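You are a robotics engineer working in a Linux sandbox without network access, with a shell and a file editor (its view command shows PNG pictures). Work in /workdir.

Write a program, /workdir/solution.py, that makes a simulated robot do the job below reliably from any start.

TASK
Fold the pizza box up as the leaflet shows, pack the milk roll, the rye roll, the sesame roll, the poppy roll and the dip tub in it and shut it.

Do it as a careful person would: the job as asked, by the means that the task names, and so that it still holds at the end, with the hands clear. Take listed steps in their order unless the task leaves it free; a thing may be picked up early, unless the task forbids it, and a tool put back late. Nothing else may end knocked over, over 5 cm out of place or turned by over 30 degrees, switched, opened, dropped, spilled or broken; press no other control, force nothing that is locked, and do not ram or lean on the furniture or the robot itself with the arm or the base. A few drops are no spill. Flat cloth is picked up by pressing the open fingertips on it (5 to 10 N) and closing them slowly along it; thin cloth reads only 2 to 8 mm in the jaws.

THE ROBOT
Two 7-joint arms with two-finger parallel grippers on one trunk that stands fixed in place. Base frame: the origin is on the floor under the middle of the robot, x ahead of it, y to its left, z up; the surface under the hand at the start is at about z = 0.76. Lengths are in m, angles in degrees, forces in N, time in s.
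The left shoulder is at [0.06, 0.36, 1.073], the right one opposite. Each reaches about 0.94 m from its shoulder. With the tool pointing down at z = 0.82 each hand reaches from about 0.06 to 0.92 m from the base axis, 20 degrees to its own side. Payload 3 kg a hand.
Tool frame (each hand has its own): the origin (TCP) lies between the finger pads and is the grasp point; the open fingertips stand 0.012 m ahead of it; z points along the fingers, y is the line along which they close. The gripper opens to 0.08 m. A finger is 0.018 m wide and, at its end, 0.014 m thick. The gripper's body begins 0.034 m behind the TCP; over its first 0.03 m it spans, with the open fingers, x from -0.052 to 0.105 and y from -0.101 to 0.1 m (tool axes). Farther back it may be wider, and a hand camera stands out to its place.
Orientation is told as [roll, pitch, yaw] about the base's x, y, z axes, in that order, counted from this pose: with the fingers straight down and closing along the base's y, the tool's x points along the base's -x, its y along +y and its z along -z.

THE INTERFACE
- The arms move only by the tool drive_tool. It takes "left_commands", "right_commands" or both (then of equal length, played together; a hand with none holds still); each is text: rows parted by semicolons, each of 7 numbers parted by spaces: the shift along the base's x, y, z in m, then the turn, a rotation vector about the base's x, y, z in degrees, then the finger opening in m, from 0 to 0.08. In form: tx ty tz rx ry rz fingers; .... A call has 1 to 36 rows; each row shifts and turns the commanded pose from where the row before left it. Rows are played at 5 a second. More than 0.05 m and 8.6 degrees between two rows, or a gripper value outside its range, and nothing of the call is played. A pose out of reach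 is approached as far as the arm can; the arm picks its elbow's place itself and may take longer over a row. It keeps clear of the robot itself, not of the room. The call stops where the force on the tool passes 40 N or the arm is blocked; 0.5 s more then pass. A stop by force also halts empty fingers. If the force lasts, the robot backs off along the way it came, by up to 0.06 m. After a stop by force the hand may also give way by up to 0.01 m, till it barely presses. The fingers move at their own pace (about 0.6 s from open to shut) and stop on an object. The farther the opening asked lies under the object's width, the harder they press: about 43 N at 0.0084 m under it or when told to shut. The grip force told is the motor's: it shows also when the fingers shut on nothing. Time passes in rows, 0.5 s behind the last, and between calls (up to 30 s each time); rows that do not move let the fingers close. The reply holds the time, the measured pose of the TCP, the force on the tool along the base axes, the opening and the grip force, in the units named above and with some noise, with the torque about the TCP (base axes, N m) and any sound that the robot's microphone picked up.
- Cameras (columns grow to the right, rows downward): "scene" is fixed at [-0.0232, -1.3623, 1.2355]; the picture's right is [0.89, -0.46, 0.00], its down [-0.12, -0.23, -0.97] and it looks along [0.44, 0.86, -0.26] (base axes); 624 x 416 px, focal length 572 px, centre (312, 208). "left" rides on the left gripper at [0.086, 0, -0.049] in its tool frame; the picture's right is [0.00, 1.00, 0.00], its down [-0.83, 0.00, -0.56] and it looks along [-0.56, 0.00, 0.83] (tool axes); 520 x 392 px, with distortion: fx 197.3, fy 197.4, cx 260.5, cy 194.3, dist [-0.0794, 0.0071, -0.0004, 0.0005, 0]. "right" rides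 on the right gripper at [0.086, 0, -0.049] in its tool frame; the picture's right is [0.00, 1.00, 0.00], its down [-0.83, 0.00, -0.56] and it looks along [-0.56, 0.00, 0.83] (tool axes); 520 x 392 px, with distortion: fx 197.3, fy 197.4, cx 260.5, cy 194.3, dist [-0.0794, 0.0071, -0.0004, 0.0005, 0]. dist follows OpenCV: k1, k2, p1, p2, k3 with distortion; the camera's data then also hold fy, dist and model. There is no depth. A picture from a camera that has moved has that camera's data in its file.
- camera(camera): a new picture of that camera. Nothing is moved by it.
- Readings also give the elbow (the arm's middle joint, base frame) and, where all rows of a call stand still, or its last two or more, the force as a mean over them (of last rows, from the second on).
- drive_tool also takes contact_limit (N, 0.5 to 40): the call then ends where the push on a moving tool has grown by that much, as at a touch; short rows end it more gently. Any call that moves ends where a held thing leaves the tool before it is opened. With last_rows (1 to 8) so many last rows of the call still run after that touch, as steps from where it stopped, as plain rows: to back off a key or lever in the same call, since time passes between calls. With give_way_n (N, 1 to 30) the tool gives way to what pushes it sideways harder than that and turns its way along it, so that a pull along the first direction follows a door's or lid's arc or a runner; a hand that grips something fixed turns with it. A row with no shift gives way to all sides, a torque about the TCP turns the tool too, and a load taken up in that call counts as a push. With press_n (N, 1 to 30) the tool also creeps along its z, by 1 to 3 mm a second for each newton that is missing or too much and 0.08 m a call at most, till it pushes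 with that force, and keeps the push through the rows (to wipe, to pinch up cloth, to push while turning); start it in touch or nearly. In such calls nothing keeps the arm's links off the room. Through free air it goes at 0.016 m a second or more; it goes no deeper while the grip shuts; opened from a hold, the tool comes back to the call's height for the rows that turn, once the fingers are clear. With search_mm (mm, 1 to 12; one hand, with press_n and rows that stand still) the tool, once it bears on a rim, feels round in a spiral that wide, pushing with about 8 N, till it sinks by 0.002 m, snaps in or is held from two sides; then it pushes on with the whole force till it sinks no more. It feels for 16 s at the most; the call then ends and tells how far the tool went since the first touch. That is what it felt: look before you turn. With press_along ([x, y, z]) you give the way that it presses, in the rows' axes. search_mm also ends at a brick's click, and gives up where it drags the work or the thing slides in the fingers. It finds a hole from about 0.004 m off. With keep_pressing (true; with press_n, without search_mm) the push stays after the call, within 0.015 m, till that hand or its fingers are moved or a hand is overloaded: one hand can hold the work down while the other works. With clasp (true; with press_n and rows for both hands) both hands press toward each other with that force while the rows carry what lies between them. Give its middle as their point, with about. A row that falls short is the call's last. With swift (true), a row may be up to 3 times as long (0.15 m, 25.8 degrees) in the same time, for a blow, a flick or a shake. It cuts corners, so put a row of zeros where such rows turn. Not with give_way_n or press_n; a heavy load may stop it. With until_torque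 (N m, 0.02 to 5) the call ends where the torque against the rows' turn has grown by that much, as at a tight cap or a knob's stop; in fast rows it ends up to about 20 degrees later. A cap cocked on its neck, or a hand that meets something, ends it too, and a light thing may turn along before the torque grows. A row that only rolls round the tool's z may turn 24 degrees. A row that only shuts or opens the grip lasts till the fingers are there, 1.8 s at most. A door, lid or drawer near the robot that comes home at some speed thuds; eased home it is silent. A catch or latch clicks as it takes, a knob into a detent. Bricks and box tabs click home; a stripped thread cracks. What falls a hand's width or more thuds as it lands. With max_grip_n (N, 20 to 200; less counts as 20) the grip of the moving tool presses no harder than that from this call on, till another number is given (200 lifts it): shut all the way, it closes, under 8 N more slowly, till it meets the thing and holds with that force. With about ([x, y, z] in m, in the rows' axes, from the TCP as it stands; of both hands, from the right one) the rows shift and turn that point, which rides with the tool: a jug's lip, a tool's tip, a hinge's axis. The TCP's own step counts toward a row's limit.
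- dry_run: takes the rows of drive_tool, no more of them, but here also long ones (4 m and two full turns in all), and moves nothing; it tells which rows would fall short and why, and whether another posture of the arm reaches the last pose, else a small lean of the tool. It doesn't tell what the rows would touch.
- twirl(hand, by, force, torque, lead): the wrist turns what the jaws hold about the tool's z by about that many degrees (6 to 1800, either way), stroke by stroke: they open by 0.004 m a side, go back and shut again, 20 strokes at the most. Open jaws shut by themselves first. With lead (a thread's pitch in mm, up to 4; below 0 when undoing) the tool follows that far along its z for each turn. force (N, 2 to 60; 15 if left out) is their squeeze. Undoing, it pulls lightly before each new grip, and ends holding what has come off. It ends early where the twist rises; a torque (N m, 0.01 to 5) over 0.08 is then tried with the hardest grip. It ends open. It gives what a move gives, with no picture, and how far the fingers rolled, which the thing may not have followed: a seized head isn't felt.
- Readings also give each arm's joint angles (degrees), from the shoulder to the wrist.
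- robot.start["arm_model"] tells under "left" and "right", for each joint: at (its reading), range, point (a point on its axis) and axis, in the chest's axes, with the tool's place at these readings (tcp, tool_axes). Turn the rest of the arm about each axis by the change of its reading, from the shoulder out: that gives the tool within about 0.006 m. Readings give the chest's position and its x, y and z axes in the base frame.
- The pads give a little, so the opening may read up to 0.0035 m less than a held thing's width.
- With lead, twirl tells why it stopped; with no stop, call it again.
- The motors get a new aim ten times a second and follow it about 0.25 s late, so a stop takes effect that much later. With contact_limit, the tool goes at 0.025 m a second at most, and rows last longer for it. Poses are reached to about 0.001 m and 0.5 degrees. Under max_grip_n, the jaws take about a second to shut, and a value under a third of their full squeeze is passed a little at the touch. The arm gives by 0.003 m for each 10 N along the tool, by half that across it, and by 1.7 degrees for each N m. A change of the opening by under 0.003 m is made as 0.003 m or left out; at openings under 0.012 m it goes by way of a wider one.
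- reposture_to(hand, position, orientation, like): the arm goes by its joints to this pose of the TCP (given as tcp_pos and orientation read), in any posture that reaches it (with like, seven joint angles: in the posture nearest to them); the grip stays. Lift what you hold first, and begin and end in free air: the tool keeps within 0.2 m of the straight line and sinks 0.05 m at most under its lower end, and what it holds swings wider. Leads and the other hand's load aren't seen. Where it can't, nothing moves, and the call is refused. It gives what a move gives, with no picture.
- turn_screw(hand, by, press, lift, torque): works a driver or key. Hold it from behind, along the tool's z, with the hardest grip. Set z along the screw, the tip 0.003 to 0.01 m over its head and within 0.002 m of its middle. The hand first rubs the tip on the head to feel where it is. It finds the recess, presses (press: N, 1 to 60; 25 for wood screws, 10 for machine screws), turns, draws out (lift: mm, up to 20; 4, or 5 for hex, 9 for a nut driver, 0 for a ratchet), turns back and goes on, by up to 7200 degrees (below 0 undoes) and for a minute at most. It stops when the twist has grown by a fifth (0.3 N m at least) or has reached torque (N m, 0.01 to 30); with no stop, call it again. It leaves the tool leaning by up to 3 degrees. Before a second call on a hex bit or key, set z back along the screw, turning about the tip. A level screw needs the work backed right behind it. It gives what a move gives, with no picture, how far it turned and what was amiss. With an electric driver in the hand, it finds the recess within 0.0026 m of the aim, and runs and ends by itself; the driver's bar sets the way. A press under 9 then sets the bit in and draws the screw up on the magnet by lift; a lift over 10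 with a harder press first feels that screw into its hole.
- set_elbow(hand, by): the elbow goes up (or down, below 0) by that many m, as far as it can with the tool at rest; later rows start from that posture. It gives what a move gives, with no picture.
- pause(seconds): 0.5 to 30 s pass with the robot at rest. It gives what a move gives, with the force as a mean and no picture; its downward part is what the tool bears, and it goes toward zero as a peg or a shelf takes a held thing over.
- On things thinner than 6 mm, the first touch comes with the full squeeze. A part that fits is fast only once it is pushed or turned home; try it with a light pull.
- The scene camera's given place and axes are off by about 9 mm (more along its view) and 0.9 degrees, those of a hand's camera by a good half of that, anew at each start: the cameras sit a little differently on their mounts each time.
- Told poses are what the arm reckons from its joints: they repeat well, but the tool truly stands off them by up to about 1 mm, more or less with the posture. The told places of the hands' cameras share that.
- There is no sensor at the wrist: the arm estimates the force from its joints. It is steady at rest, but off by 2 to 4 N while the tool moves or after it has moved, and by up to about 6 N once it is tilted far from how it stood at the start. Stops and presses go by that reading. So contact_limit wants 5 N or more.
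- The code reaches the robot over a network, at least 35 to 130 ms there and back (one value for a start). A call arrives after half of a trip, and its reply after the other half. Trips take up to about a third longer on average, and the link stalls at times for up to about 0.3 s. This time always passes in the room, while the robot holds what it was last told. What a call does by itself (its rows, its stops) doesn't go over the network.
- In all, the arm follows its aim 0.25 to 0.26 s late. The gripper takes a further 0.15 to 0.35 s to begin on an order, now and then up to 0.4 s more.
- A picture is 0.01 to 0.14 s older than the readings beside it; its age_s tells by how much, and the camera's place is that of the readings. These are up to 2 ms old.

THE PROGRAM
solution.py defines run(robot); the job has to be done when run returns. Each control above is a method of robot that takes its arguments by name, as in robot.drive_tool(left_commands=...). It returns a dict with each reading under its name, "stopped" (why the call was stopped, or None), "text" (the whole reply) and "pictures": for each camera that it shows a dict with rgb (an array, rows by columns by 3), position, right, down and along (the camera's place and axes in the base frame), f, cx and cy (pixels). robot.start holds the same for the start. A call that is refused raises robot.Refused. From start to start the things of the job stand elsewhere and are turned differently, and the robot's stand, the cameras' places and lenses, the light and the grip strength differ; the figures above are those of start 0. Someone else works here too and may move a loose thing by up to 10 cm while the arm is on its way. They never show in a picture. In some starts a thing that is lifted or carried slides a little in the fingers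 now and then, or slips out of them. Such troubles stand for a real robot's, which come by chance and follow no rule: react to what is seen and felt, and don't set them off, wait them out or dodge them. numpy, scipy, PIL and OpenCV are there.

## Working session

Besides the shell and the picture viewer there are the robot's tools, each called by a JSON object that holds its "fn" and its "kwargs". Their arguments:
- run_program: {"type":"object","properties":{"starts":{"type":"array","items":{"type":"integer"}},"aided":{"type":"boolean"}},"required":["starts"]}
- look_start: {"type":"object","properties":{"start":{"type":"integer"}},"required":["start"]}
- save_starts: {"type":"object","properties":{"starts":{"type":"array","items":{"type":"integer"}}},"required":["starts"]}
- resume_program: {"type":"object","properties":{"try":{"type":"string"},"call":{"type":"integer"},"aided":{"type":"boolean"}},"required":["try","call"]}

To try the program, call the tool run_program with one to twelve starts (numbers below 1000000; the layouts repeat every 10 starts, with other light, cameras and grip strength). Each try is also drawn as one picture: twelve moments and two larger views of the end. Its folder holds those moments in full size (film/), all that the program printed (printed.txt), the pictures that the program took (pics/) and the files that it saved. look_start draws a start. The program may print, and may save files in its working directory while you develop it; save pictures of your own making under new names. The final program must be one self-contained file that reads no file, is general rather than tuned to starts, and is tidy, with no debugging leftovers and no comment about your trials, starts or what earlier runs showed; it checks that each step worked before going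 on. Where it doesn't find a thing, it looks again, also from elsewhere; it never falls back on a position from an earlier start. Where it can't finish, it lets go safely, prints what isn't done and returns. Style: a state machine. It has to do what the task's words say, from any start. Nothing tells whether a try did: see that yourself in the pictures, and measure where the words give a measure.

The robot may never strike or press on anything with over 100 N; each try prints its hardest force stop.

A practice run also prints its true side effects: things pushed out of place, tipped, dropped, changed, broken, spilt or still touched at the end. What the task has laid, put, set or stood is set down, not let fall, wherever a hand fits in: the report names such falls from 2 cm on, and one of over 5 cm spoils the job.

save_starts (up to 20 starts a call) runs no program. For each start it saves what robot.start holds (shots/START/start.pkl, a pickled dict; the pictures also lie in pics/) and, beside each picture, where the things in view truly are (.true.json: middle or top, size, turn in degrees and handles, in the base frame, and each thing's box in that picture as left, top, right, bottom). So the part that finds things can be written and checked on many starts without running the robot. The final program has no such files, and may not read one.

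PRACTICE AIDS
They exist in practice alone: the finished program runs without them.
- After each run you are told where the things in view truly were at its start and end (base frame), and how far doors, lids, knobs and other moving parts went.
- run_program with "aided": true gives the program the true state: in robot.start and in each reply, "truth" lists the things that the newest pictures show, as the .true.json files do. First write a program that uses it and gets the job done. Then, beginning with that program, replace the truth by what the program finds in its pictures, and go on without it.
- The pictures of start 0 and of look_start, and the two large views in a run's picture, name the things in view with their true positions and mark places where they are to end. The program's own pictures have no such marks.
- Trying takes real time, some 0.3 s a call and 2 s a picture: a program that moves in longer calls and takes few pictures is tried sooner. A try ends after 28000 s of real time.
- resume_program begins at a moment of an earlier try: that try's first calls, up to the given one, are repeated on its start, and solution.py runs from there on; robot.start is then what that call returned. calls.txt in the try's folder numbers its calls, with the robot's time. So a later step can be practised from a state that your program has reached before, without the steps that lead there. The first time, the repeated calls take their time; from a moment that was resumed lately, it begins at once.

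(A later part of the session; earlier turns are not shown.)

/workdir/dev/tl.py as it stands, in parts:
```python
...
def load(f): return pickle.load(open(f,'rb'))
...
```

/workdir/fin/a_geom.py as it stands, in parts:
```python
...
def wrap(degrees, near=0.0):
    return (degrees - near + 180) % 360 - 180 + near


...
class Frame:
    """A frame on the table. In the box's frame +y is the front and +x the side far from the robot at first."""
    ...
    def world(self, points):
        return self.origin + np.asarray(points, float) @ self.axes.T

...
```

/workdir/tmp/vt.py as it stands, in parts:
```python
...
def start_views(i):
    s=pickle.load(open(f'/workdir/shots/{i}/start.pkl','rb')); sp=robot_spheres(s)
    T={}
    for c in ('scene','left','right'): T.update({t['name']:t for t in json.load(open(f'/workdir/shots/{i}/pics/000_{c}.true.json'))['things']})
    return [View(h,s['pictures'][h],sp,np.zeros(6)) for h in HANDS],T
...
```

```bash
cd /workdir && cat dev/steps2.py dev/steps3.py dev/steps4.py dev/r1.py dev/r2.py
```

```text
def nudge(b, F, h, s, y):
    p = lambda d: F.pose((s * (HX + CARD / 2 + 0.009 + d), y, 0.04), -180 if h == L else 180, w=0.0)
    b.over(h, p(0.016)); b.go(h, p(-0.003), p(0.006), step=0.004); b.go(h, b.up(h, 0.88))
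def front_up(b, F, top=90):
    def at(a, gap=0.0):
        p = panels({'front wall': a, 'wall top': 0.06 * a, 'inner wall': 0.05 * a})['inner wall']
        return against(F, p, p.at(0.02, -0.075), -180, lx=-45, gap=gap)
    b.over(L, at(0, 0.005).moved(F.M @ V(-0.035, 0, 0))); b.go(L, at(0, 0.003), step=0.01)
    b.go(L, *[at(a) for a in np.linspace(0, top, 20)]); look(b, 'front top', ('scene', L))
    b.go(L, *[at(a) for a in np.linspace(top, 28, 10)]); b.go(L, b.cmd[L].moved(F.M @ V(-0.04, 0, 0.0)), b.up(L, 0.95).moved(F.M @ V(-0.04, 0, 0.0)))
    return look(b, 'front rel', ALL)
def roll(b, F, a0, X=0.0, W=0.04):
    def corner(pt, y, ly=0, w=W):
        """the corner of the inner finger's tip that lies y from its pad, at pt"""
        return F.pose(pt, -180, ly=ly, w=w, on=(0, w / 2 + y, 0))
    def chain(a, f): return panels({'front wall': a, 'wall top': 0.52 * f, 'inner wall': 0.48 * f})['inner wall']
    def rise(a, f, gap=0.0):
        p = chain(a, f); ly = np.interp(a + f, (60, 120), (22, 0))
        q = Frame(0, 0, 0, 0).pose(p.at(0.0525, X) - V(0, 0, np.interp(a, (30, 90), (0.02, 0.009))), -180, ly=ly, on=(0, W / 2 + 0.014, 0))
        return against(F, p, q.p + q.R @ V(0, 0, 0.012), -180, ly=ly, gap=gap, w=W, pts=finger_points(W, (1,)), way=(0, 1, 0))
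    b.over(L, rise(a0, 0, 0.015), z=0.92)
    b.go(L, *[rise(a, 0.12 * (a - a0)) for a in np.linspace(a0, 90, 14)])
    over = lambda a, f: corner(chain(a, f).at(0.044, X, -CARD / 2), 0.014)
    down = lambda a, f: corner(chain(a, f).at(0.030, X, -CARD / 2), 0.0)
    b.go(L, rise(90, 14), rise(90, 22), *[over(90, f) for f in np.linspace(30, 60, 6)], *[over(a, f) for a, f in np.linspace((90, 60), (88, 90), 6)], *[down(88, f) for f in np.linspace(90, 112, 5)]); look(b, 'f112', ALL)
    jaws = lambda w, z, y=None: F.pose((X, 0.099 - w / 2 if y is None else y, z), -180, w=w)
    b.go(L, b.cmd[L].moved((0, 0, -0.022)), jaws(0.033, 0.0285), jaws(0.033, 0.0285), jaws(0.033, 0.016), step=0.003)
    b.go(L, jaws(0.026, 0.016), jaws(0.026, 0.016), jaws(0.02, 0.016), jaws(0.02, 0.016), *[jaws(0.0, 0.016, y) for y in (0.090, 0.092, 0.093, 0.093)])
    look(b, 'shut w %.4f' % b.last['left_gripper_width'], ALL)
    seat(b, F)
    b.go(L, b.up(L, 0.92)); return look(b, 'away', ALL)
def seat(b, F):
    rock = lambda ly, w=0.0: F.pose((0, 0.093, 0.036), -180, ly=ly, w=w, on=(0, 0, -0.02))
    for k in range(3):
        b.go(L, rock(10), rock(10), turn=3); look(b, 'lean 10', (L,))
        for ly in (5, 2, 0, -3, -6):
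            b.go(L, rock(ly), turn=0.7); done = 'click' in b.last['text']; look(b, 'lean %d' % ly, (L,))
            if done: break
        b.go(L, rock(0, 0.016), rock(0, 0.016), rock(0, 0.016)); look(b, 'opened', (L,))
        b.go(L, rock(0, 0.016).moved((0, 0, -0.005)), step=0.003); done |= 'click' in b.last['text']; b.press(L, 20, limit=0.01); look(b, 'pressed', (L,))
        b.go(L, rock(0, 0.016))
        if done: break
        b.go(L, rock(0), rock(0), rock(0))

LID = -0.1495
def pose_of(p, R, near, w=None):
    z = -R[:, 2]; ax = np.cross((0, 0, 1), z); n = np.linalg.norm(ax)
    lean = rot(ax, np.degrees(np.arctan2(n, z[2]))) if n > 1e-9 else np.eye(3)
    Q = lean.T @ R @ R0; yaw = np.degrees(np.arctan2(Q[1, 0], Q[0, 0]))
    return Pose(p, lean, (yaw - near + 180) % 360 - 180 + near, w)
def pinch(F, panel, u, v, back, camera, near, w, out=0.0):
    """TCP on the panel at (u, v); the hand's back and its camera point along these directions of the panel's plane"""
    back, camera = F.M @ back, F.M @ camera
    return pose_of(F.p(panel.at(u, v)) + out * back, np.stack([camera, np.cross(-back, camera), -back], 1), near, w)
def repose(b, h, pose, like):
    e = Rot.from_matrix(pose.R @ R0).as_euler('xyz', degrees=True)
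    b.last = b.r.reposture_to(hand=h, position=[float(x) for x in pose.p], orientation=[float(x) for x in e], like=[float(x) for x in like])
    b.cmd[h] = pose_of(b.last[h + '_tcp_pos'], rpy(*b.last[h + '_orientation']), pose.yaw, b.cmd[h].w)
GY = 0.045
LEAN = 25
def side_pose(F, h, w, dz=0.0): return F.pose((HX, GY, 0.031 + dz), 90, ly=LEAN, w=w) if h == R_ else F.pose((-HX, GY, 0.022 + dz), 90, w=w)
def grip_side(b, F, h, z=0.88):
    q = lambda w: side_pose(F, h, w)
    b.over(h, q(0.03), z=z); b.go(h, q(0.0), q(0.0), q(0.0)); print('grip', b.last[h + '_gripper_width'])
def let_go(b, h, z=0.88):
    q = b.cmd[h].moved(0, 0.03); b.go(h, q, q, q, b.up(h, z, 0.03))
def carry(b, F, G, h=R_):
    def at(t):
        k = min(1, 1.5 * t) if G.o[0] > F.o[0] else max(0, 1.5 * t - 0.5)
        return side_pose(Frame(*(F.o + k * (G.o - F.o))[:2], F.th + t * (G.th - F.th)), h, 0.0, 0.0005)
    b.go(h, *[at(t) for t in np.linspace(0, 1, 25)], side_pose(G, h, 0.0, -0.0005))
WK, WV, LOW = 0, 0.14, 26
def wing_pose(F, h, back, lid, a, w=0.0, out=0.0):
    s = 1 if h == R_ else -1; name = ('left' if s > 0 else 'right') + ' lid wing'
    P = panels({'back wall': back, 'lid': lid, name: a}); p = P[name]; t = P['lid'].u
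    return pinch(F, p, 0.033, WV * np.sign(p.v @ t), cos(WK) * p.u + sin(WK) * t, cos(WK) * t - sin(WK) * p.u, 0, w, out)
def wing_turn(b, F, h, back, lid, top=110):
    q = lambda a, w=0.0, out=0.0: wing_pose(F, h, np.interp(a, (58, top), (back, LOW)), lid, a, w, out)
    b.go(h, *[q(a) for a in np.linspace(0, top, 17)]); look(b, 'wing top', ('scene', h))
    b.go(h, *[q(a) for a in np.linspace(top, 58, 9)], q(58, 0.03), q(58, 0.03), q(58, 0.03), q(58, 0.03, 0.05)); look(b, 'wing rel', ('scene', h))
FK = 65
def flap_pose(F, back, lid, a, w=0.0, out=0.0):
    p = panels({'back wall': back, 'lid': lid, 'lid flap': a})['lid flap']; t = V(-1, 0, 0)
    return pinch(F, p, 0.036, 0.064 * (p.v @ t), cos(FK) * p.u + sin(FK) * t, sin(FK) * p.u - cos(FK) * t, 0, w, out)
REST = 26
def lid_up(b, F):
    q = lambda back, a, w=0.0, out=0.0: wing_pose(F, L, back, 0, a, w, out)
    b.go(L, b.up(L, 0.98, 0.045)); repose(b, L, q(0, 25, 0.045, 0.04).moved((0, 0, 0.17)), LIKE['raise']); joints(b)
    b.go(L, q(0, 25, 0.045, 0.04).moved((0, 0, -0.008))); b.go(L, q(0, 25, 0.045).moved((0, 0, -0.008)), step=0.01); look(b, 'at wing', ('scene', L))
    b.go(L, *[q(0, 25)] * 4); look(b, 'pinched %.4f' % b.last['left_gripper_width'], ('scene', L))
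    b.go(L, *[q(a, 18) for a in np.linspace(0, 92, 20)]); look(b, 'lid up', ALL); joints(b)
    b.go(L, *[q(a, 8) for a in np.linspace(92, REST, 10)], *[q(REST, 8, 0.04)] * 3, q(REST, 8, 0.04, 0.07)); look(b, 'lid rel', ALL)
def flap(b, F, top=100):
    q = lambda a, w=0.0, out=0.0: flap_pose(F, REST, 0, a, w, out)
    b.go(L, q(0, 0.07, 0.09)); joints(b)
    b.go(L, q(0, 0.07), step=0.02); look(b, 'at flap', ('scene', L)); b.go(L, *[q(0)] * 3)
    b.go(L, *[q(a) for a in np.linspace(0, top, 15)]); look(b, 'flap top', ALL); joints(b)
    b.go(L, *[q(a) for a in np.linspace(top, 50, 8)], *[q(50, 0.03)] * 3, q(50, 0.03, 0.09)); look(b, 'flap rel', ALL)
def wing(b, F, h):
    q = lambda a, w=0.0, out=0.0: wing_pose(F, h, REST, 0, a, w, out)
    if h == R_: repose(b, h, q(0, 0.07, 0.07).moved((0, 0, 0.03)), LIKE['wing'])
    b.go(h, q(0, 0.07, 0.05)); joints(b)
    b.go(h, q(0, 0.07), step=0.02); look(b, 'at wing', ('scene', h)); b.go(h, *[q(0)] * 3)
    wing_turn(b, F, h, REST, 0); joints(b)
LIKE = {'out': [-35, 55, 45, 95, -45, 85, 35], 'raise': [22, 5, 20, 145, 120, 47, -65], 'wing': [-20, 15, -20, 148, 60, 98, -32]}
def lid_steps(b, F, edge, y):
    P1, P2, P3 = Frame(min(edge + 0.24, 0.65), y, -90), Frame(0.67, y, -105), Frame(0.60, y, -90)
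    repose(b, R_, side_pose(F, R_, 0.03, 0.1), LIKE['out']); grip_side(b, F, R_); carry(b, F, P1); look(b, 'P1')
    lid_up(b, P1)
    b.move([{R_: side_pose(P2, R_, 0.0), L: flap_pose(P2, REST, 0, 0, 0.07, 0.11)}], step=0.02); flap(b, P2)
    b.move([{R_: side_pose(P3, R_, 0.0), L: wing_pose(P3, L, REST, 0, 0, 0.07, 0.09)}], step=0.02); wing(b, P3, L)
    b.go(L, b.cmd[L].moved((0, 0.05, 0.03)))
    let_go(b, R_, 0.95); b.go(R_, b.cmd[R_].moved((0, -0.15, 0.03)))
    grip_side(b, P3, L, 0.95); wing(b, P3, R_)
    return P3

SPOTS = [(0, -0.004, 0), (-0.03, 0.052, 0), (-0.054, -0.034, 90), (0.03, -0.06, 0), (0.054, 0.026, 90)]
def squeeze_to(b, h, pose, n=2.5):
    for w in np.arange(0.0585, 0.035, -0.0031):
        q = pose.moved(0, w); b.go(h, q, q)
        if b.last[h + '_finger_force'] > n: break
    print('  grip ask %.4f is %.4f f %.1f' % (w, b.last[h + '_gripper_width'], b.last[h + '_finger_force'])); return w
def pack(b, F):
    W = Frame(0, 0, 0)
    for name, (x, y, yaw) in zip(('dip tub', 'poppy roll', 'rye roll', 'sesame roll', 'milk roll'), (SPOTS[i] for i in (0, 4, 3, 1, 2))):
        b.go(L, W.pose((0.56, F.o[1] + 0.3, 0.16), -45, w=0.068)); T = truth(b.r.camera(camera=L))
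        c = T[name]['centre']; floor = 0.0 if name == 'dip tub' else 0.008
        q = W.pose((c[0], c[1], floor + 0.011), 0 if name == 'dip tub' else -45, w=0.068)
        b.over(L, q, z=0.85); w = squeeze_to(b, L, q)
        p = F.pose((x, y, 0.0145), yaw - 90, w=w)
        b.go(L, b.up(L, 0.772 + 0.078), p.moved((0, 0, 0.0635)), step=0.025); b.go(L, p, step=0.012); f = b.last['left_finger_force']
        w = max(0.058, w + 0.008); b.go(L, *[p.moved(0, w)] * 3, p.moved((0, 0, 0.06), w))
        t = truth(b.r.camera(camera=L)).get(name); print(name, f, t and np.round(F.inv(t['centre']), 3))
def wing_hand(F, h, e, p, q, w, c):
    """hand's back at angle e over the flat wing; the point c outside the upper finger's pad lies p outside and q above the wing's hinge"""
    P = panels({'back wall': REST}); g = P[('left' if h == R_ else 'right') + ' lid wing']; t = P['lid'].u
    back, side = cos(e) * g.u + sin(e) * g.n, cos(e) * g.n - sin(e) * g.u
    tip = g.at(p, WV * np.sign(g.v @ t), q) - side * (w / 2 + c)
    return pose_of(F.p(tip + 0.012 * back), F.M @ np.stack([t, np.cross(-back, t), -back], 1), 0, w)
def pliers(b, F, a0=56):
    both = lambda *a: {h: wing_hand(F, h, *a) for h in (L, R_)}; W = 0.036
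    edge = lambda a, gap=0.0: both(70, 0.045 * cos(a) + 0.0015 + gap, 0.045 * sin(a) - 0.011, W, 0.014)
    face = lambda a, e: both(e, 0.034 * cos(a) + 0.0015, 0.034 * sin(a), W, 0.014)
    jaws = lambda p, w, low=0.002: both(0, p, w - low, w, 0.0)
    b.move([both(70, 0.06, 0.06, W, 0.014), edge(a0, 0.012)]); joints(b)
    b.move([edge(a) for a in np.linspace(a0, 90, 7)] + [face(96, 70), face(102, 70)]); look(b, 'pushed', ALL)
    b.move([face(102, e) for e in np.linspace(70, 0, 11)]); look(b, 'turned', ALL); joints(b)
    b.move([jaws(-0.011, W, 0.012), jaws(-0.016, W, 0.008), jaws(-0.018, 0.03, 0.005), jaws(-0.021, 0.024), jaws(-0.023, 0.02), jaws(-0.026, 0.016), jaws(-0.028, 0.016)]); look(b, 'half', ALL)
    b.move([jaws(-0.028, 0.0)] * 3); look(b, 'shut %.4f %.4f' % (b.last['left_gripper_width'], b.last['right_gripper_width']), ALL)
    b.move([jaws(-0.028, 0.016), jaws(-0.028, 0.016), jaws(-0.024, 0.024), jaws(-0.018, 0.03), jaws(-0.01, W, 0.004), jaws(0.0, W, 0.006), jaws(0.02, W, 0.006)]); look(b, 'open', ALL)
    b.move([both(30, 0.06, 0.06, W, 0.0), both(70, 0.08, 0.12, W, 0.0)])
def close(b, F, f0):
    W = 0.05; PTS = finger_points(W)
    def push(back, lid, v, lean, yaw=90, gap=0.0):
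        p = panels({'back wall': back, 'lid': lid})['lid']; R = Frame(0, 0, 0).pose((0, 0, 0), yaw, ly=-lean).R
        return against(F, p, p.at(v) - R @ V(0, W / 2 + 0.007, 0), yaw, ly=-lean, gap=gap, w=W, pts=PTS)
    lift = lambda back, gap=0.0: push(back, 0, 0.172, 45, gap=gap)
    def straddle(a):
        y = -0.0985 + W * cos(40)
        return F.pose((0, y, 0.0545 + (0.0015 + (y + 0.0965) * cos(a)) / sin(a)), 0, ly=-40, w=W, on=(0, W / 2, 0))
    stop = lambda y, z, w=0.07: F.pose((0, y, z), -90, ly=35, w=w, on=(-0.009, 0, 0))
    b.move([{L: stop(0.13, 0.14), R_: lift(REST).moved(F.M @ V(0, -0.07, 0.05))}, {L: stop(0.11, 0.048), R_: lift(REST).moved(F.M @ V(0, -0.06, -0.01))}]); joints(b)
    b.move([{L: stop(0.098, 0.048), R_: lift(REST, 0.008)}], step=0.01); look(b, 'ready', ALL)
    b.go(R_, *[lift(a) for a in np.linspace(REST, 88, 14)])
    b.go(R_, push(88, 0, 0.06, 45), step=0.015); look(b, 'slid', ALL)
    b.go(R_, *[push(90.5, a, 0.058, np.interp(a, (0, 46), (45, 40))) for a in np.linspace(0, 46, 12)]); look(b, 'lid 46', ALL)
    b.go(R_, *[push(90.5, 46, 0.058, 40, yaw) for yaw in np.linspace(90, 0, 13)]); look(b, 'spun', ALL); joints(b)
    b.go(R_, *[straddle(a) for a in np.linspace(50, 65, 6)]); look(b, 'straddled', ALL); joints(b)
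    flap_at = lambda a, f, gap=0.0: stop(*panels({'back wall': 90, 'lid': a, 'lid flap': f})['lid flap'].at(0.034, 0, -CARD / 2 - gap)[1:], w=0.0)
    b.go(L, stop(0.14, 0.07), stop(0.15, 0.13, 0.0), flap_at(65, f0, 0.015)); look(b, 'lid 65', ALL)
    b.go(L, *[flap_at(65, f) for f in np.linspace(f0, 80, 6)]); look(b, 'flap 80', ALL)
    b.go(L, *[flap_at(65, f) for f in np.linspace(80, 108, 6)]); look(b, 'flap in', ALL)
    b.move([{L: flap_at(a, 108), R_: straddle(a)} for a in np.linspace(65, 72, 4)]); look(b, 'lid 72', ALL)
    b.move([{L: stop(y, 0.075, 0.0), R_: straddle(a)} for y, a in np.linspace((0.0795, 72), (0.0835, 80), 5)]); look(b, 'lid 80', ALL)
    top = lambda z: F.pose((0, 0.06, z), -90, ly=10, w=0.0)
    b.go(L, stop(0.1, 0.08, 0.0), stop(0.11, 0.12, 0.0), top(0.115)); look(b, 'left away', ALL)
    b.go(L, top(0.058), step=0.005); b.press(L, 12); look(b, 'pressed', ALL)
    b.release(L, 0.06); look(b, 'released', ALL); b.go(R_, b.cmd[R_].moved(F.M @ V(0, -0.03, 0.04)), b.up(R_, 0.95)); b.r.pause(seconds=10); look(b, 'later', ALL)

def run(robot):
    b = Bot(robot)
    F = look(b, 'start')
    F = place(b, F, 0.40)
    F = tilt(b, F)
    F = sides(b, F)
    F = ears(b, F)

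def run(robot):
    b = Bot(robot); G = Frame(0.5504, -0.0994, 0.2)
    b.go(L, b.up(L, 0.9)); close(b, G, 50)
```

```bash
cd /workdir && cat dev/fake.py dev/kin.py tmp/ft.py tmp/t5.py tmp/vt.py tmp/v1.py cat.py; ls runs | tail -20; ls runs/045*
```

```text
"""Kinematic stand-in for the robot: min-norm IK, reports joint margins and clearances."""
import numpy as np, pickle
from scipy.spatial.transform import Rotation as Rot
import kin
R0 = np.diag([-1.0, 1.0, -1.0])
class Fake:
    class Refused(Exception): pass
    def __init__(s, edge, j=None, bias=0.0):
        s.edge = edge; s.j = j or {'left': np.array([9.6, -17.9, 8.9, 125.2, 2.9, 72.4, 17.3]), 'right': np.array([2.0, -7.1, 3.3, 129.8, 0.5, 57.3, 4.9])}
        s.j = {h: np.array(v, float) for h, v in s.j.items()}
        s.w = {'left': 0.08, 'right': 0.08}; s.t = 0; s.bias = bias; s.cmd = {h: kin.frames(h, s.j[h])[7].copy() for h in s.j}; s.reset(); s.start = s.reply()
    def reset(s): s.worst = {}
    def note(s, k, v, what=''):
        if k not in s.worst or v < s.worst[k][0]: s.worst[k] = (v, what)
    def report(s, tag):
        print('%-12s' % tag, 'L', np.round(s.j['left']).astype(int).tolist(), 'R', np.round(s.j['right']).astype(int).tolist(), '|', ' '.join('%s=%.0f(%s)' % (k, *v) for k, v in s.worst.items() if v[0] < {'m': 15, 'g': 40, 'e': -1.5, 't': 25}[k[0]])); s.reset()
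    def reply(s, text=''):
        r = {'stopped': None, 'text': text, 'time_s': s.t}
        for h in s.j:
            Fs = kin.frames(h, s.j[h]); T = Fs[7]
            r.update({h + '_tcp_pos': T[:3, 3].copy(), h + '_orientation': Rot.from_matrix(T[:3, :3] @ R0).as_euler('xyz', degrees=True), h + '_contact_force': [0, 0, 0], h + '_ft_torque': [0, 0, 0], h + '_gripper_width': max(s.w[h], 0.0027), h + '_finger_force': 0, h + '_joint angles': np.round(s.j[h], 1).tolist(), h + '_elbow': Fs[3][:3, 3]})
        return r
    def survey(s, hands):
        S = {h: kin.spheres(h, s.j[h], s.w[h]) for h in s.j}
        g = kin.gap(S['left'], S['right']); s.note('gap', g[0] * 1000, g[1] + '/' + g[2])
        for h in hands:
            m = np.minimum(s.j[h] - kin.LO, kin.HI - s.j[h]); m[3] = min(kin.HI[3] - s.j[h][3], s.j[h][3] - 27 + 10); s.note('m' + h[0], m.min(), 'j%d' % (m.argmin() + 1))
            g = kin.selfgap(S[h]); s.note('gself' + h[0], g[0] * 1000, g[2])
            C, r, n = S[h]; keep = np.array([k not in ('base', 'shoulder', 'finger') for k in n]); arm = np.array([k not in ('base', 'shoulder', 'finger', 'hand', 'cam', 'box', 'stalk') for k in n])
            d = np.hypot((s.edge - C[:, 0]).clip(0), (C[:, 2] - 0.76).clip(0)) - r + 0.022 * ~arm; d[~keep] = 9; s.note('table' + h[0], d.min() * 1000, n[d.argmin()])
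            d = np.hypot((C[:, 0] - 0.18).clip(0), (C[:, 2] - 0.74).clip(0)) - r; d[~keep] = 9; s.note('tplate' + h[0], d.min() * 1000, n[d.argmin()])
    def drive_tool(s, left_commands=None, right_commands=None, **kw):
        rows = {h: np.array([[float(x) for x in r.split()] for r in c.split(';')]) for h, c in (('left', left_commands), ('right', right_commands)) if c}
        for i in range(len(next(iter(rows.values())))):
            for h, R in rows.items():
                r = R[i]; assert np.linalg.norm(r[:3]) <= 0.05 and np.linalg.norm(r[3:6]) <= 8.6 and 0 <= r[6] <= 0.08, r
                T = s.cmd[h]; T[:3, 3] += r[:3]; T[:3, :3] = Rot.from_rotvec(r[3:6], degrees=True).as_matrix() @ T[:3, :3]; s.w[h] = r[6]
                s.j[h], a, b = kin.ik(h, T[:3, 3], T[:3, :3], s.j[h], it=25, bias=s.bias); s.note('err' + h[0], -max(a * 1000, b))
            s.t += 0.2; s.survey(rows)
        s.t += 0.6; return s.reply()
    def pause(s, seconds): s.t += seconds; return s.reply()
    def reposture_to(s, hand, position, orientation, like=None):
        R = Rot.from_euler('xyz', orientation, degrees=True).as_matrix() @ R0
        s.j[hand], a, b = kin.ik(hand, np.array(position), R, np.clip(like, kin.LO, kin.HI), it=100, bias=0); s.note('err' + hand[0], -max(a * 1000, b))
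        s.cmd[hand] = kin.frames(hand, s.j[hand])[7].copy(); s.t += 3; return s.reply()
    def set_elbow(s, hand, by):
        T = s.cmd[hand]; z = lambda j: kin.frames(hand, j)[3][2, 3]; goal = z(s.j[hand]) + by
        for _ in range(200):
            j = s.j[hand]; n = np.linalg.svd(kin.jac(hand, kin.frames(hand, j)))[2][-1]
            c = min((kin.ik(hand, T[:3, 3], T[:3, :3], j + g * n, it=8, bias=0)[0] for g in (-1, 1)), key=lambda q: abs(z(q) - goal))
            if abs(z(c) - goal) >= abs(z(j) - goal): break
            s.j[hand] = c
        s.t += 2; return s.reply()
"""Offline arm model: forward/inverse kinematics and a rough clearance measure."""
import numpy as np
from scipy.spatial.transform import Rotation as Rot
DH = [(0, .333, 0), (0, 0, -90), (0, .316, 90), (.0825, 0, 90), (-.0825, .384, -90), (0, 0, 90), (.088, 0, 90)]
LO = np.array([-164, -99, -164, 6, -164, -33, -209.]); HI = np.array([164, 99, 164, 174, 164, 179, 119.])
def frames(h, j):
    s = 1 if h == 'right' else -1
    q = np.radians([s * j[0], j[1], s * j[2], -j[3], s * j[4], 180 - j[5], s * j[6] + 45])
    T = np.eye(4); T[:3, 3] = (0.06, -0.36 * s, 0.74); out = []
    for (a, d, al), t in zip(DH, q):
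        ca, sa = np.cos(np.radians(al)), np.sin(np.radians(al)); c, n = np.cos(t), np.sin(t)
        T = T @ np.array([[c, -n, 0, a], [n * ca, c * ca, -sa, -d * sa], [n * sa, c * sa, ca, d * ca], [0, 0, 0, 1]]); out.append(T)
    E = np.eye(4); E[:3, :3] = Rot.from_euler('z', 135, degrees=True).as_matrix(); E[2, 3] = 0.207
    out.append(T @ E); return out
def jac(h, Fs):
    s = 1 if h == 'right' else -1; sg = [s, 1, s, -1, s, -1, s]; p = Fs[7][:3, 3]
    return np.array([np.r_[np.cross(F[:3, 2], p - F[:3, 3]), F[:3, 2]] * g for F, g in zip(Fs[:7], sg)]).T
HOME = np.array([10, -10, 5, 125, 2, 65, 15.])
def ik(h, p, R, j, it=60, bias=0.05):
    j = np.array(j, float)
    for k in range(it):
        Fs = frames(h, j); T = Fs[7]
        e = np.r_[p - T[:3, 3], Rot.from_matrix(R @ T[:3, :3].T).as_rotvec()]
        if np.linalg.norm(e) < 1e-4 and k > 5: break
        J = jac(h, Fs); Ji = J.T @ np.linalg.inv(J @ J.T + 1e-4 * np.eye(6))
        d = Ji @ e + (np.eye(7) - Ji @ J) @ (np.radians(HOME - j) * [1, 1, 1, 1, 1, 1, 0]) * bias * (k < 5)
        d *= min(1, 0.2 / max(1e-9, np.abs(d).max())); j = np.clip(j + np.degrees(d), LO, HI)
    return j, np.linalg.norm(e[:3]), np.degrees(np.linalg.norm(e[3:]))
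def track(h, p, R, j):
    T = frames(h, j)[7]; p0, R0 = T[:3, 3], T[:3, :3]; rv = Rot.from_matrix(R @ R0.T).as_rotvec()
    n = int(max(np.linalg.norm(p - p0) / 0.03, np.linalg.norm(rv) / 0.12)) + 1
    for i in range(1, n + 1): j, a, b = ik(h, p0 + (p - p0) * i / n, Rot.from_rotvec(rv * i / n).as_matrix() @ R0, j, it=8 if i < n else 40)
    return j, a, b
def spheres(h, j, w=0.08):
    Fs = frames(h, j); P = [F[:3, 3] for F in Fs]; out = []
    def seg(a, b, r, n, nm):
        for t in np.linspace(0, 1, n): out.append((a + (b - a) * t, r, nm))
    s = 1 if h == 'right' else -1
    seg(np.array([0.06, -0.36 * s, 0.78]), P[0], 0.075, 7, 'base'); seg(P[1] - Fs[1][:3, 2] * .06, P[1] + Fs[1][:3, 2] * .06, .06, 3, 'shoulder')
    seg(P[1], P[2], .06, 7, 'upper'); seg(P[3] - Fs[3][:3, 2] * .06, P[3] + Fs[3][:3, 2] * .06, .06, 3, 'elbow')
    a = P[4] - Fs[4][:3, 2] * .384
    seg(a, P[4] - Fs[4][:3, 2] * .22, .06, 4, 'fore'); seg(P[4] - Fs[4][:3, 2] * .2 + Fs[4][:3, 1] * .07, P[4] + Fs[4][:3, 1] * .08, .04, 5, 'fore2')
    seg(P[4] - Fs[4][:3, 1] * .01, P[4] + Fs[4][:3, 1] * .07, .058, 3, 'wrist'); seg(P[6] - Fs[6][:3, 2] * .05, P[6] + Fs[6][:3, 2] * .08, .047, 5, 'link7')
    T = Fs[7]; t = lambda *v: T[:3, 3] + T[:3, :3] @ np.array(v)
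    for z in (-.058, -.08): seg(t(0, -.078, z), t(0, .078, z), .026, 7, 'hand')
    seg(t(.03, 0, -.1), t(.09, 0, -.062), .014, 4, 'stalk'); seg(t(.09, -.01, -.065), t(.09, .01, -.065), .022, 2, 'cam'); out.append((t(-.038, 0, -.08), .02, 'box'))
    for g in (-1, 1): seg(t(0, g * (w / 2 + .007), .003), t(0, g * (w / 2 + .012), -.03), .011, 3, 'finger')
    return np.array([o[0] for o in out]), np.array([o[1] for o in out]), [o[2] for o in out]
def gap(A, B):
    D = np.linalg.norm(A[0][:, None] - B[0][None], axis=2) - A[1][:, None] - B[1][None]
    i, k = np.unravel_index(D.argmin(), D.shape); return D[i, k], A[2][i], B[2][k]
def selfgap(A):
    a = [i for i, n in enumerate(A[2]) if n in ('base', 'shoulder')]; b = [i for i, n in enumerate(A[2]) if n in ('fore2', 'wrist', 'link7', 'hand', 'stalk', 'cam', 'box')]
    sub = lambda I: (A[0][I], A[1][I], [A[2][i] for i in I]); return gap(sub(a), sub(b))
def check(tag, poses, J=None):
    """poses: {hand: [(p, R, w), ...]} tracked in turn from HOME"""
    S = {}; txt = tag; J = dict(J or {})
    for h, ps in poses.items():
        j = J.get(h, HOME)
        for p, R, w in ps: j, a, b = track(h, np.array(p), R, j)
        J[h] = j; S[h] = spheres(h, j, w)
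        txt += ' | %s %s' % (h[0], np.round(j).astype(int).tolist()) + (' MISS %.0fmm %.0fdeg' % (a * 1000, b) if a > .001 or b > .5 else '')
        g = selfgap(S[h])
        if g[0] < .05: txt += ' SELF %.0f %s %s' % (g[0] * 1000, g[1], g[2])
    if len(S) == 2: g = gap(S['left'], S['right']); txt += ' | gap %.0f %s %s' % (g[0] * 1000, g[1], g[2])
    print(txt); return J
def best(h, p, R, w=0.0, other=None, n=40, seed=0, top=2):
    rng = np.random.default_rng(seed); res = []
    for k in range(n):
        j0 = HOME + rng.normal(size=7) * [50, 40, 60, 30, 70, 40, 70]
        j, a, b = ik(h, np.array(p), R, np.clip(j0, LO, HI), it=80, bias=0)
        if a > .0005 or b > .3: continue
        S = spheres(h, j, w); m = np.min(np.minimum(j - LO, HI - j)); g = selfgap(S)[0]
        if other is not None: g = min(g, gap(S, other)[0])
        arm = [i for i, nm in enumerate(S[2]) if nm in ('elbow', 'fore', 'fore2', 'wrist')]
        low = np.min(S[0][arm, 2] - S[1][arm]) - 0.76
        res.append((min(m, 25) + min(g, .06) * 500 + min(low, .08) * 300 - 0.03 * np.abs(j - HOME)[:6].sum(), np.round(j).astype(int).tolist(), int(m), int(g * 1000), int(low * 1000)))
    return sorted(res, reverse=True)[:top]
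import sys, glob, io, contextlib; sys.path.insert(0,'dev')
import fake, kin, numpy as np
exec(''.join(open(f).read() for f in ['dev/lib1.py','dev/model.py']+sorted(glob.glob('dev/steps*.py'))))
QUIET=False
def look(b,tag='',cams=()):
    o=io.StringIO()
    with contextlib.redirect_stdout(o): b.r.report(tag)
    if not (QUIET and o.getvalue().strip().endswith('|')): print(o.getvalue().strip())
def joints(b): pass
exec(open('tmp/ft.py').read())
r=fake.Fake(0.4,j={'left':[34.9, 50.8, 0.9, 83.2, -1.2, 45.7, 36.2],'right':[-10.2, -8.6, 9.0, 156.1, 36.5, 64.5, -19.8]}); b=Bot(r)
F = Frame(0.599, -0.1495, -90)
let_go(b, L, 0.98); b.go(L, b.cmd[L].moved((-0.1, 0.1, 0))); repose(b, L, wing_hand(F, L, 70, 0.08, 0.12, 0.036, 0), [20, -10, 20, 145, 60, 47, -40]); look(b,'re')
pliers(b,F); look(b,'end')
G=Frame(0.55,-0.15,0)
b.move([{L:G.pose((0,0.15,0.25),-90,w=0.0),R_:G.pose((0,-0.4,0.25),90,w=0.0)}]); look(b,'pre')
close(b,G,50)
import glob, pickle, json, time, sys
exec(''.join(open(f).read() for f in sorted(glob.glob('/workdir/fin/[a-c]*.py'))))
def start_views(i):
    s=pickle.load(open(f'/workdir/shots/{i}/start.pkl','rb')); sp=robot_spheres(s)
    T={}
    for c in ('scene','left','right'): T.update({t['name']:t for t in json.load(open(f'/workdir/shots/{i}/pics/000_{c}.true.json'))['things']})
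    return [View(h,s['pictures'][h],sp,np.zeros(6)) for h in HANDS],T
def draw(v,F,ang,k=2,reach=3):
    im=cv2.resize(v.picture['rgb'][...,::-1],None,fx=k,fy=k,interpolation=cv2.INTER_CUBIC).copy()
    n,l,px,nr,ok=find_edges(v,F,ang,reach); ex=v.project(F.world(edge_points(fold(ang))[n]+l))
    for p,e,o in zip(px,ex,ok):
        cv2.circle(im,tuple(np.round((e+.5)*k-.5).astype(int)),1,(255,0,0) if o else (0,0,255),-1)
        if o and np.linalg.norm(p-e)>1: cv2.line(im,tuple(np.round((e+.5)*k-.5).astype(int)),tuple(np.round((p+.5)*k-.5).astype(int)),(0,255,0),1)
    return im
exec(open('/workdir/tmp/vt.py').read())
for i in range(20):
    V,T=start_views(i); t=time.time()
    F=search_box(V[1:],Frame(0.6,-0.2,0),{},0.3,90); t1=time.time()-t
    G,_=fit_box(V[1:],F,{}); b=T['pizza box']
    print(i,'coarse %.3f %.3f %.0f'%(F.x,F.y,F.angle),'err %.1f %.1f %.1f'%((G.x-b['centre'][0])*1e3,(G.y-b['centre'][1])*1e3,wrap(G.angle-b['yaw']-180)),agreement(V[1:],G,{}),'%.1fs %.1fs'%(t1,time.time()-t-t1),'white %.2f %.2f'%(V[0].white,V[1].white))
import sys,glob,cv2,numpy as np
# cat.py RUN name[:x0,y0,x1,y1] ... -> tmp/v.png
d=sorted(glob.glob('/workdir/runs/%s*'%sys.argv[1]))[-1]; ims=[]
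for a in sys.argv[2:]:
    n,*c=a.split(':'); f=(glob.glob(d+'/pics/'+n+'*.png')+glob.glob(d+'/'+n+'*.png'))[0]; im=cv2.imread(f)
    if c: x0,y0,x1,y1=map(int,c[0].split(',')); im=im[y0:y1,x0:x1]
    ims.append(cv2.resize(im,None,fx=392/im.shape[0],fy=392/im.shape[0],interpolation=cv2.INTER_CUBIC)[:392])
rows=[np.hstack(ims[i:i+3]) for i in range(0,len(ims),3)]; W=max(r.shape[1] for r in rows)
cv2.imwrite('/workdir/tmp/v.png',np.vstack([np.pad(r,((0,0),(0,W-r.shape[1]),(0,0))) for r in rows]))
026_start7
027_start7
028_start7
029_start7
030_start7
031_start7
032_start7
033_start7
034_start7
035_start7
036_start7
037_start7
038_start7
039_start7
040_start7
041_start7
042_start7
043_start7
044_start7
045_start7
calls.txt
film
film.png
pics
printed.txt
solution.py
```

```bash
cd /workdir && ls shots/5/pics shots/2/pics && python - <<'E'
import cv2,numpy as np
rows=[]
for i in (2,5,7):
    ims=[cv2.imread(f'shots/{i}/pics/000_{c}.png') for c in ('scene','left','right')]
    ims=[cv2.resize(im,None,fx=392/im.shape[0],fy=392/im.shape[0]) for im in ims]
    rows.append(np.hstack(ims))
cv2.imwrite('tmp/v.png',np.vstack(rows))
E
python -c "
import json
for t in json.load(open('/workdir/shots/7/pics/000_scene.true.json'))['things']: print({k:v for k,v in t.items() if k not in ('box',)})
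" | cut -c1-260
```

```text
shots/2/pics:
000_left.json
000_left.png
000_left.true.json
000_right.json
000_right.png
000_right.true.json
000_scene.json
000_scene.png
000_scene.true.json

shots/5/pics:
000_left.json
000_left.png
000_left.true.json
000_right.json
000_right.png
000_right.true.json
000_scene.json
000_scene.png
000_scene.true.json
{'name': 'pizza box', 'centre': [0.586, -0.151, 0.761], 'size': [0.183, 0.193, 0.003], 'yaw': -171.0, 'tilt': 0, 'foot_top_z': [0.76, 0.763]}
{'name': 'milk roll', 'centre': [0.487, 0.222, 0.782], 'size': [0.054, 0.05, 0.027], 'yaw': -90.0, 'tilt': 0, 'foot_top_z': [0.768, 0.795]}
{'name': 'pizza box inside', 'top': [0.586, -0.153, 0.763], 'size': [0.156, 0.156], 'yaw': -171.0}
{'name': 'rye roll', 'centre': [0.487, 0.138, 0.781], 'size': [0.054, 0.05, 0.027], 'yaw': -65.0, 'tilt': 0, 'foot_top_z': [0.768, 0.795]}
{'name': 'sesame roll', 'centre': [0.573, 0.222, 0.781], 'size': [0.054, 0.05, 0.026], 'yaw': -40.0, 'tilt': 0, 'foot_top_z': [0.768, 0.794]}
{'name': 'poppy roll', 'centre': [0.573, 0.138, 0.781], 'size': [0.054, 0.05, 0.027], 'yaw': -15.0, 'tilt': 0, 'foot_top_z': [0.768, 0.795]}
{'name': 'dip tub', 'centre': [0.667, 0.129, 0.773], 'size': [0.053, 0.053, 0.026], 'yaw': -85.0, 'tilt': 0, 'foot_top_z': [0.76, 0.786]}
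{'name': 'pizza box right side', 'centre': [0.47, -0.171, 0.761], 'moves': 'turns', 'axis': [-0.16, 0.99, 0.0], 'pivot': [0.496, -0.166, 0.761], 'now': 0.0, 'shut_open': [90.0, 0.0]}
{'name': 'pizza box right back ear', 'centre': [0.49, -0.291, 0.761], 'handles': [[0.498, -0.313, 0.761]], 'moves': 'turns', 'axis': [-0.99, -0.16, 0.0], 'pivot': [0.484, -0.263, 0.761], 'now': 0.0, 'shut_open': [90.0, 0.0]}
{'name': 'pizza box back wall', 'centre': [0.606, -0.273, 0.761], 'moves': 'turns', 'axis': [-0.99, -0.16, 0.0], 'pivot': [0.602, -0.247, 0.761], 'now': -0.0, 'shut_open': [90.0, 0.0]}
{'name': 'bread board', 'centre': [0.53, 0.18, 0.764], 'size': [0.16, 0.17, 0.008], 'yaw': -90.0, 'tilt': 0, 'foot_top_z': [0.76, 0.768]}
{'name': 'pizza box right front ear', 'centre': [0.45, -0.05, 0.761], 'handles': [[0.45, -0.027, 0.761]], 'moves': 'turns', 'axis': [0.99, 0.16, 0.0], 'pivot': [0.454, -0.079, 0.761], 'now': -0.0, 'shut_open': [90.0, 0.0]}
{'name': 'pizza box front wall', 'centre': [0.566, -0.03, 0.761], 'moves': 'turns', 'axis': [0.99, 0.16, 0.0], 'pivot': [0.57, -0.056, 0.761], 'now': -0.0, 'shut_open': [90.0, 0.0]}
{'name': 'pizza box left side', 'centre': [0.703, -0.132, 0.761], 'moves': 'turns', 'axis': [0.16, -0.99, 0.0], 'pivot': [0.676, -0.136, 0.761], 'now': 0.0, 'shut_open': [90.0, 0.0]}
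{'name': 'pizza box wall top', 'centre': [0.561, 0.0, 0.761], 'moves': 'turns', 'axis': [0.99, 0.16, 0.0], 'pivot': [0.562, -0.004, 0.761], 'now': -0.0, 'shut_open': [90.0, 0.0]}
{'name': 'pizza box left back ear', 'centre': [0.723, -0.253, 0.761], 'handles': [[0.716, -0.277, 0.761]], 'moves': 'turns', 'axis': [-0.99, -0.16, 0.0], 'pivot': [0.719, -0.224, 0.761], 'now': 0.0, 'shut_open': [90.0, 0.0]}
```

View /workdir/tmp/v.png

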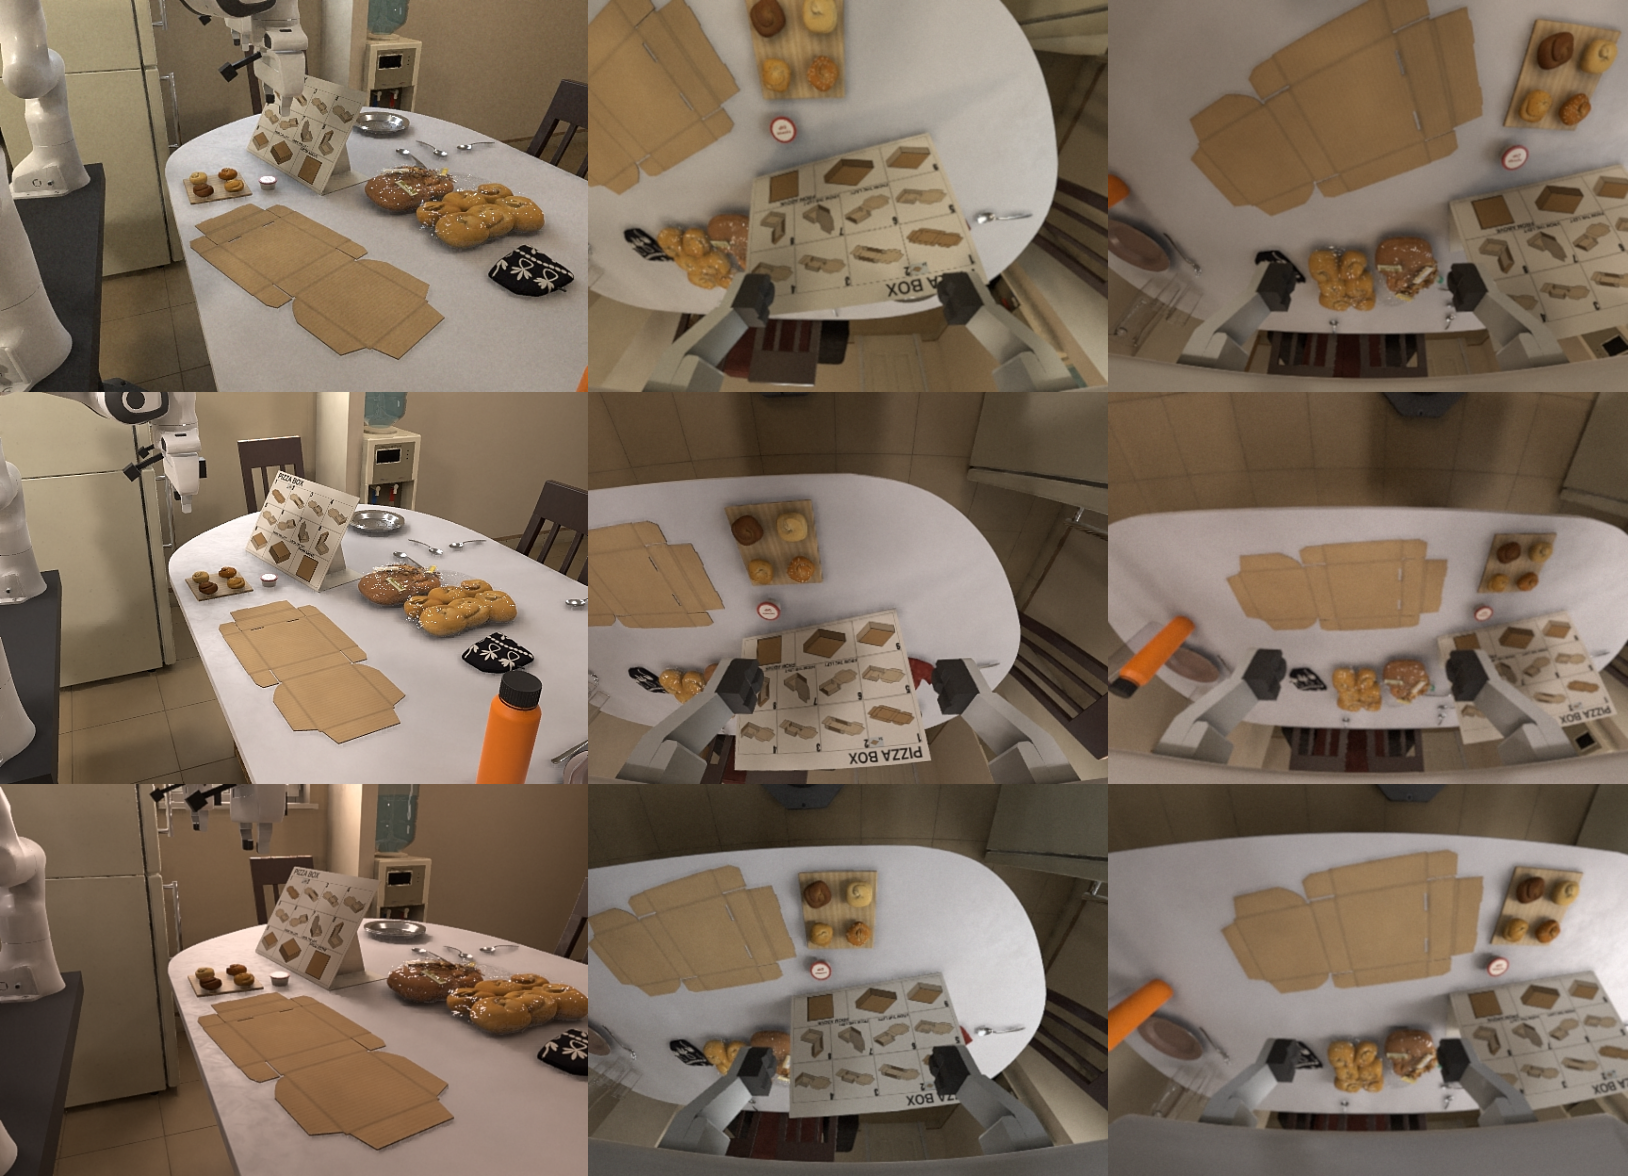

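```bash
cd /workdir && grep -h STOPPED runs/*/printed.txt | cut -c1-150 | sed 's/[0-9.]\+/N/g' | sort | uniq -c | sort -rn | head; python - <<'E'
exec(open('/workdir/tmp/vt.py').read())
for i in range(10):
    V,T=start_views(i); b=T['pizza box']; th=wrap(b['yaw']-180); F=Frame(b['centre'][0],b['centre'][1],th)
    fc=F.world((0,-0.075,0)); bd=T['bread board']; s=pickle.load(open(f'shots/{i}/start.pkl','rb'))
    print(i,'box',b['centre'][:2],th,'fc',fc[:2].round(3),'front after %.3f'%(fc[1]+0.285),'board',bd['centre'][:2],bd['size'][:2],bd['yaw'],'tub',T['dip tub']['centre'][:2],'minroll %.3f'%min(t['centre'][1] for k,t in T.items() if 'roll' in k))
    print('    ',np.round(s['left_tcp_pos'],2),np.round(s['right_tcp_pos'],2),s['left_orientation'],s['right_orientation'],[(k,t['centre'],t.get('size')) for k,t in T.items() if 'pizza box' not in k and 'roll' not in k and k not in('dip tub','bread board')])
E
sed -n 1,12p runs/045_start7/calls.txt | cut -c1-220
```

```text
     12 STOPPED stopped in row N (right hand): the force on the tool passed its limit at N N (the readings are from after the
      8 STOPPED stopped in row N (left hand): the held thing left the tool; the commanded pose is now the measured one
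      5 STOPPED stopped in row N (right hand): the force on the tool passed its limit at N N (the readings are from after the stop); the commande
      5 STOPPED stopped in row N (left hand): the force on the tool passed its limit at N N (the readings are from after the stop); the commanded
      4 STOPPED stopped in row N (left hand): the force on the tool changed by as much as was asked; the commanded pose now l
      2 STOPPED stopped in row N (right hand): the force on the tool changed by as much as was asked; the commanded pose now l
      2 STOPPED stopped in row N (left hand): the force on the tool passed its limit at N N (the readings are from after the stop) (hand on the o
      2 STOPPED stopped in row N (left hand): the force on the tool changed by as much as was asked; the commanded pose now li
      1 STOPPED stopped in row N (right hand): the held thing left the tool; the commanded pose is now the measured one
      1 STOPPED stopped in row N (right hand): the force on the tool passed its limit at N N (the readings are from after the stop); the commanded pose is n
1 0.1 s camera
2 5.5 s drive_tool
3 7.2 s drive_tool
4 8.4 s drive_tool
5 14.4 s drive_tool
6 15.8 s drive_tool
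7 15.9 s camera
8 17.9 s drive_tool
9 19.3 s drive_tool
10 20.3 s drive_tool
11 21.1 s drive_tool
12 25.0 s drive_toolTraceback (most recent call last):
  File "<stdin>", line 4, in <module>
KeyError: 'bread board'
```

```bash
cd /workdir && grep -h STOPPED runs/*/printed.txt | sort | awk 'length>200' | cut -c1-420 | sed 's/[0-9.]\+/N/g' | sort -u | head -5; python - <<'E'
exec(open('/workdir/tmp/vt.py').read())
for i in range(10):
    V,T=start_views(i); b=T['pizza box']; th=wrap(b['yaw']-180); F=Frame(b['centre'][0],b['centre'][1],th)
    fc=F.world((0,-0.075,0)); s=pickle.load(open(f'shots/{i}/start.pkl','rb'))
    print(i,'box',b['centre'][:2],th,'fc',fc[:2].round(3),'front after %.3f'%(fc[1]+0.285),'tub',T['dip tub']['centre'][:2],'minroll %.3f'%min(t['centre'][1] for k,t in T.items() if 'roll' in k),np.round(s['left_tcp_pos'],2),np.round(s['right_tcp_pos'],2))
    print('    ',[(k,t.get('centre'),t.get('size'),t.get('yaw')) for k,t in T.items() if 'pizza box' not in k and 'roll' not in k and k not in('dip tub',)])
E
```

```text
0 box [0.604, -0.255] 2.0 fc [ 0.607 -0.33 ] front after -0.045 tub [0.669, 0.04] minroll 0.030 [0.52 0.24 1.1 ] [ 0.56 -0.31  1.05]
     []
1 box [0.627, -0.153] -15.0 fc [ 0.608 -0.225] front after 0.060 tub [0.671, 0.11] minroll 0.138 [0.6  0.26 1.11] [ 0.58 -0.22  1.13]
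     [('bread board', [0.53, 0.18, 0.764], [0.16, 0.17, 0.008], -90.0)]
2 box [0.549, -0.22] 23.0 fc [ 0.578 -0.289] front after -0.004 tub [0.621, 0.085] minroll 0.088 [0.59 0.22 1.14] [ 0.56 -0.21  1.09]
     []
3 box [0.608, -0.288] 9.0 fc [ 0.62  -0.362] front after -0.077 tub [0.671, 0.062] minroll 0.063 [0.49 0.16 1.12] [ 0.63 -0.31  1.06]
     []
4 box [0.563, -0.32] 16.0 fc [ 0.584 -0.392] front after -0.107 tub [0.666, -0.011] minroll -0.012 [0.61 0.15 1.06] [ 0.44 -0.35  1.08]
     [('bread board', [0.53, 0.03, 0.764], [0.16, 0.17, 0.008], -90.0)]
5 box [0.717, -0.247] 4.0 fc [ 0.722 -0.322] front after -0.037 tub [0.775, 0.09] minroll 0.092 [0.56 0.28 1.08] [ 0.48 -0.24  1.15]
     [('bread board', [0.627, 0.136, 0.764], [0.16, 0.17, 0.008], -87.0)]
6 box [0.552, -0.187] -30.0 fc [ 0.515 -0.252] front after 0.033 tub [0.625, 0.14] minroll 0.158 [0.58 0.24 1.12] [ 0.52 -0.18  1.15]
     [('bread board', [0.48, 0.202, 0.764], [0.16, 0.17, 0.008], -88.0)]
7 box [0.586, -0.151] 9.0 fc [ 0.598 -0.225] front after 0.060 tub [0.667, 0.129] minroll 0.138 [0.49 0.2  1.15] [ 0.52 -0.19  1.13]
     [('bread board', [0.53, 0.18, 0.764], [0.16, 0.17, 0.008], -90.0)]
8 box [0.614, -0.148] 5.0 fc [ 0.621 -0.223] front after 0.062 tub [0.668, 0.147] minroll 0.132 [0.56 0.38 1.06] [ 0.52 -0.11  1.07]
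     [('bread board', [0.527, 0.179, 0.764], [0.16, 0.17, 0.008], -83.0)]
9 box [0.676, -0.15] 15.0 fc [ 0.695 -0.222] front after 0.063 tub [0.766, 0.132] minroll 0.117 [0.57 0.22 1.14] [ 0.59 -0.23  1.11]
     [('bread board', [0.626, 0.161, 0.764], [0.16, 0.17, 0.008], -92.0)]
```

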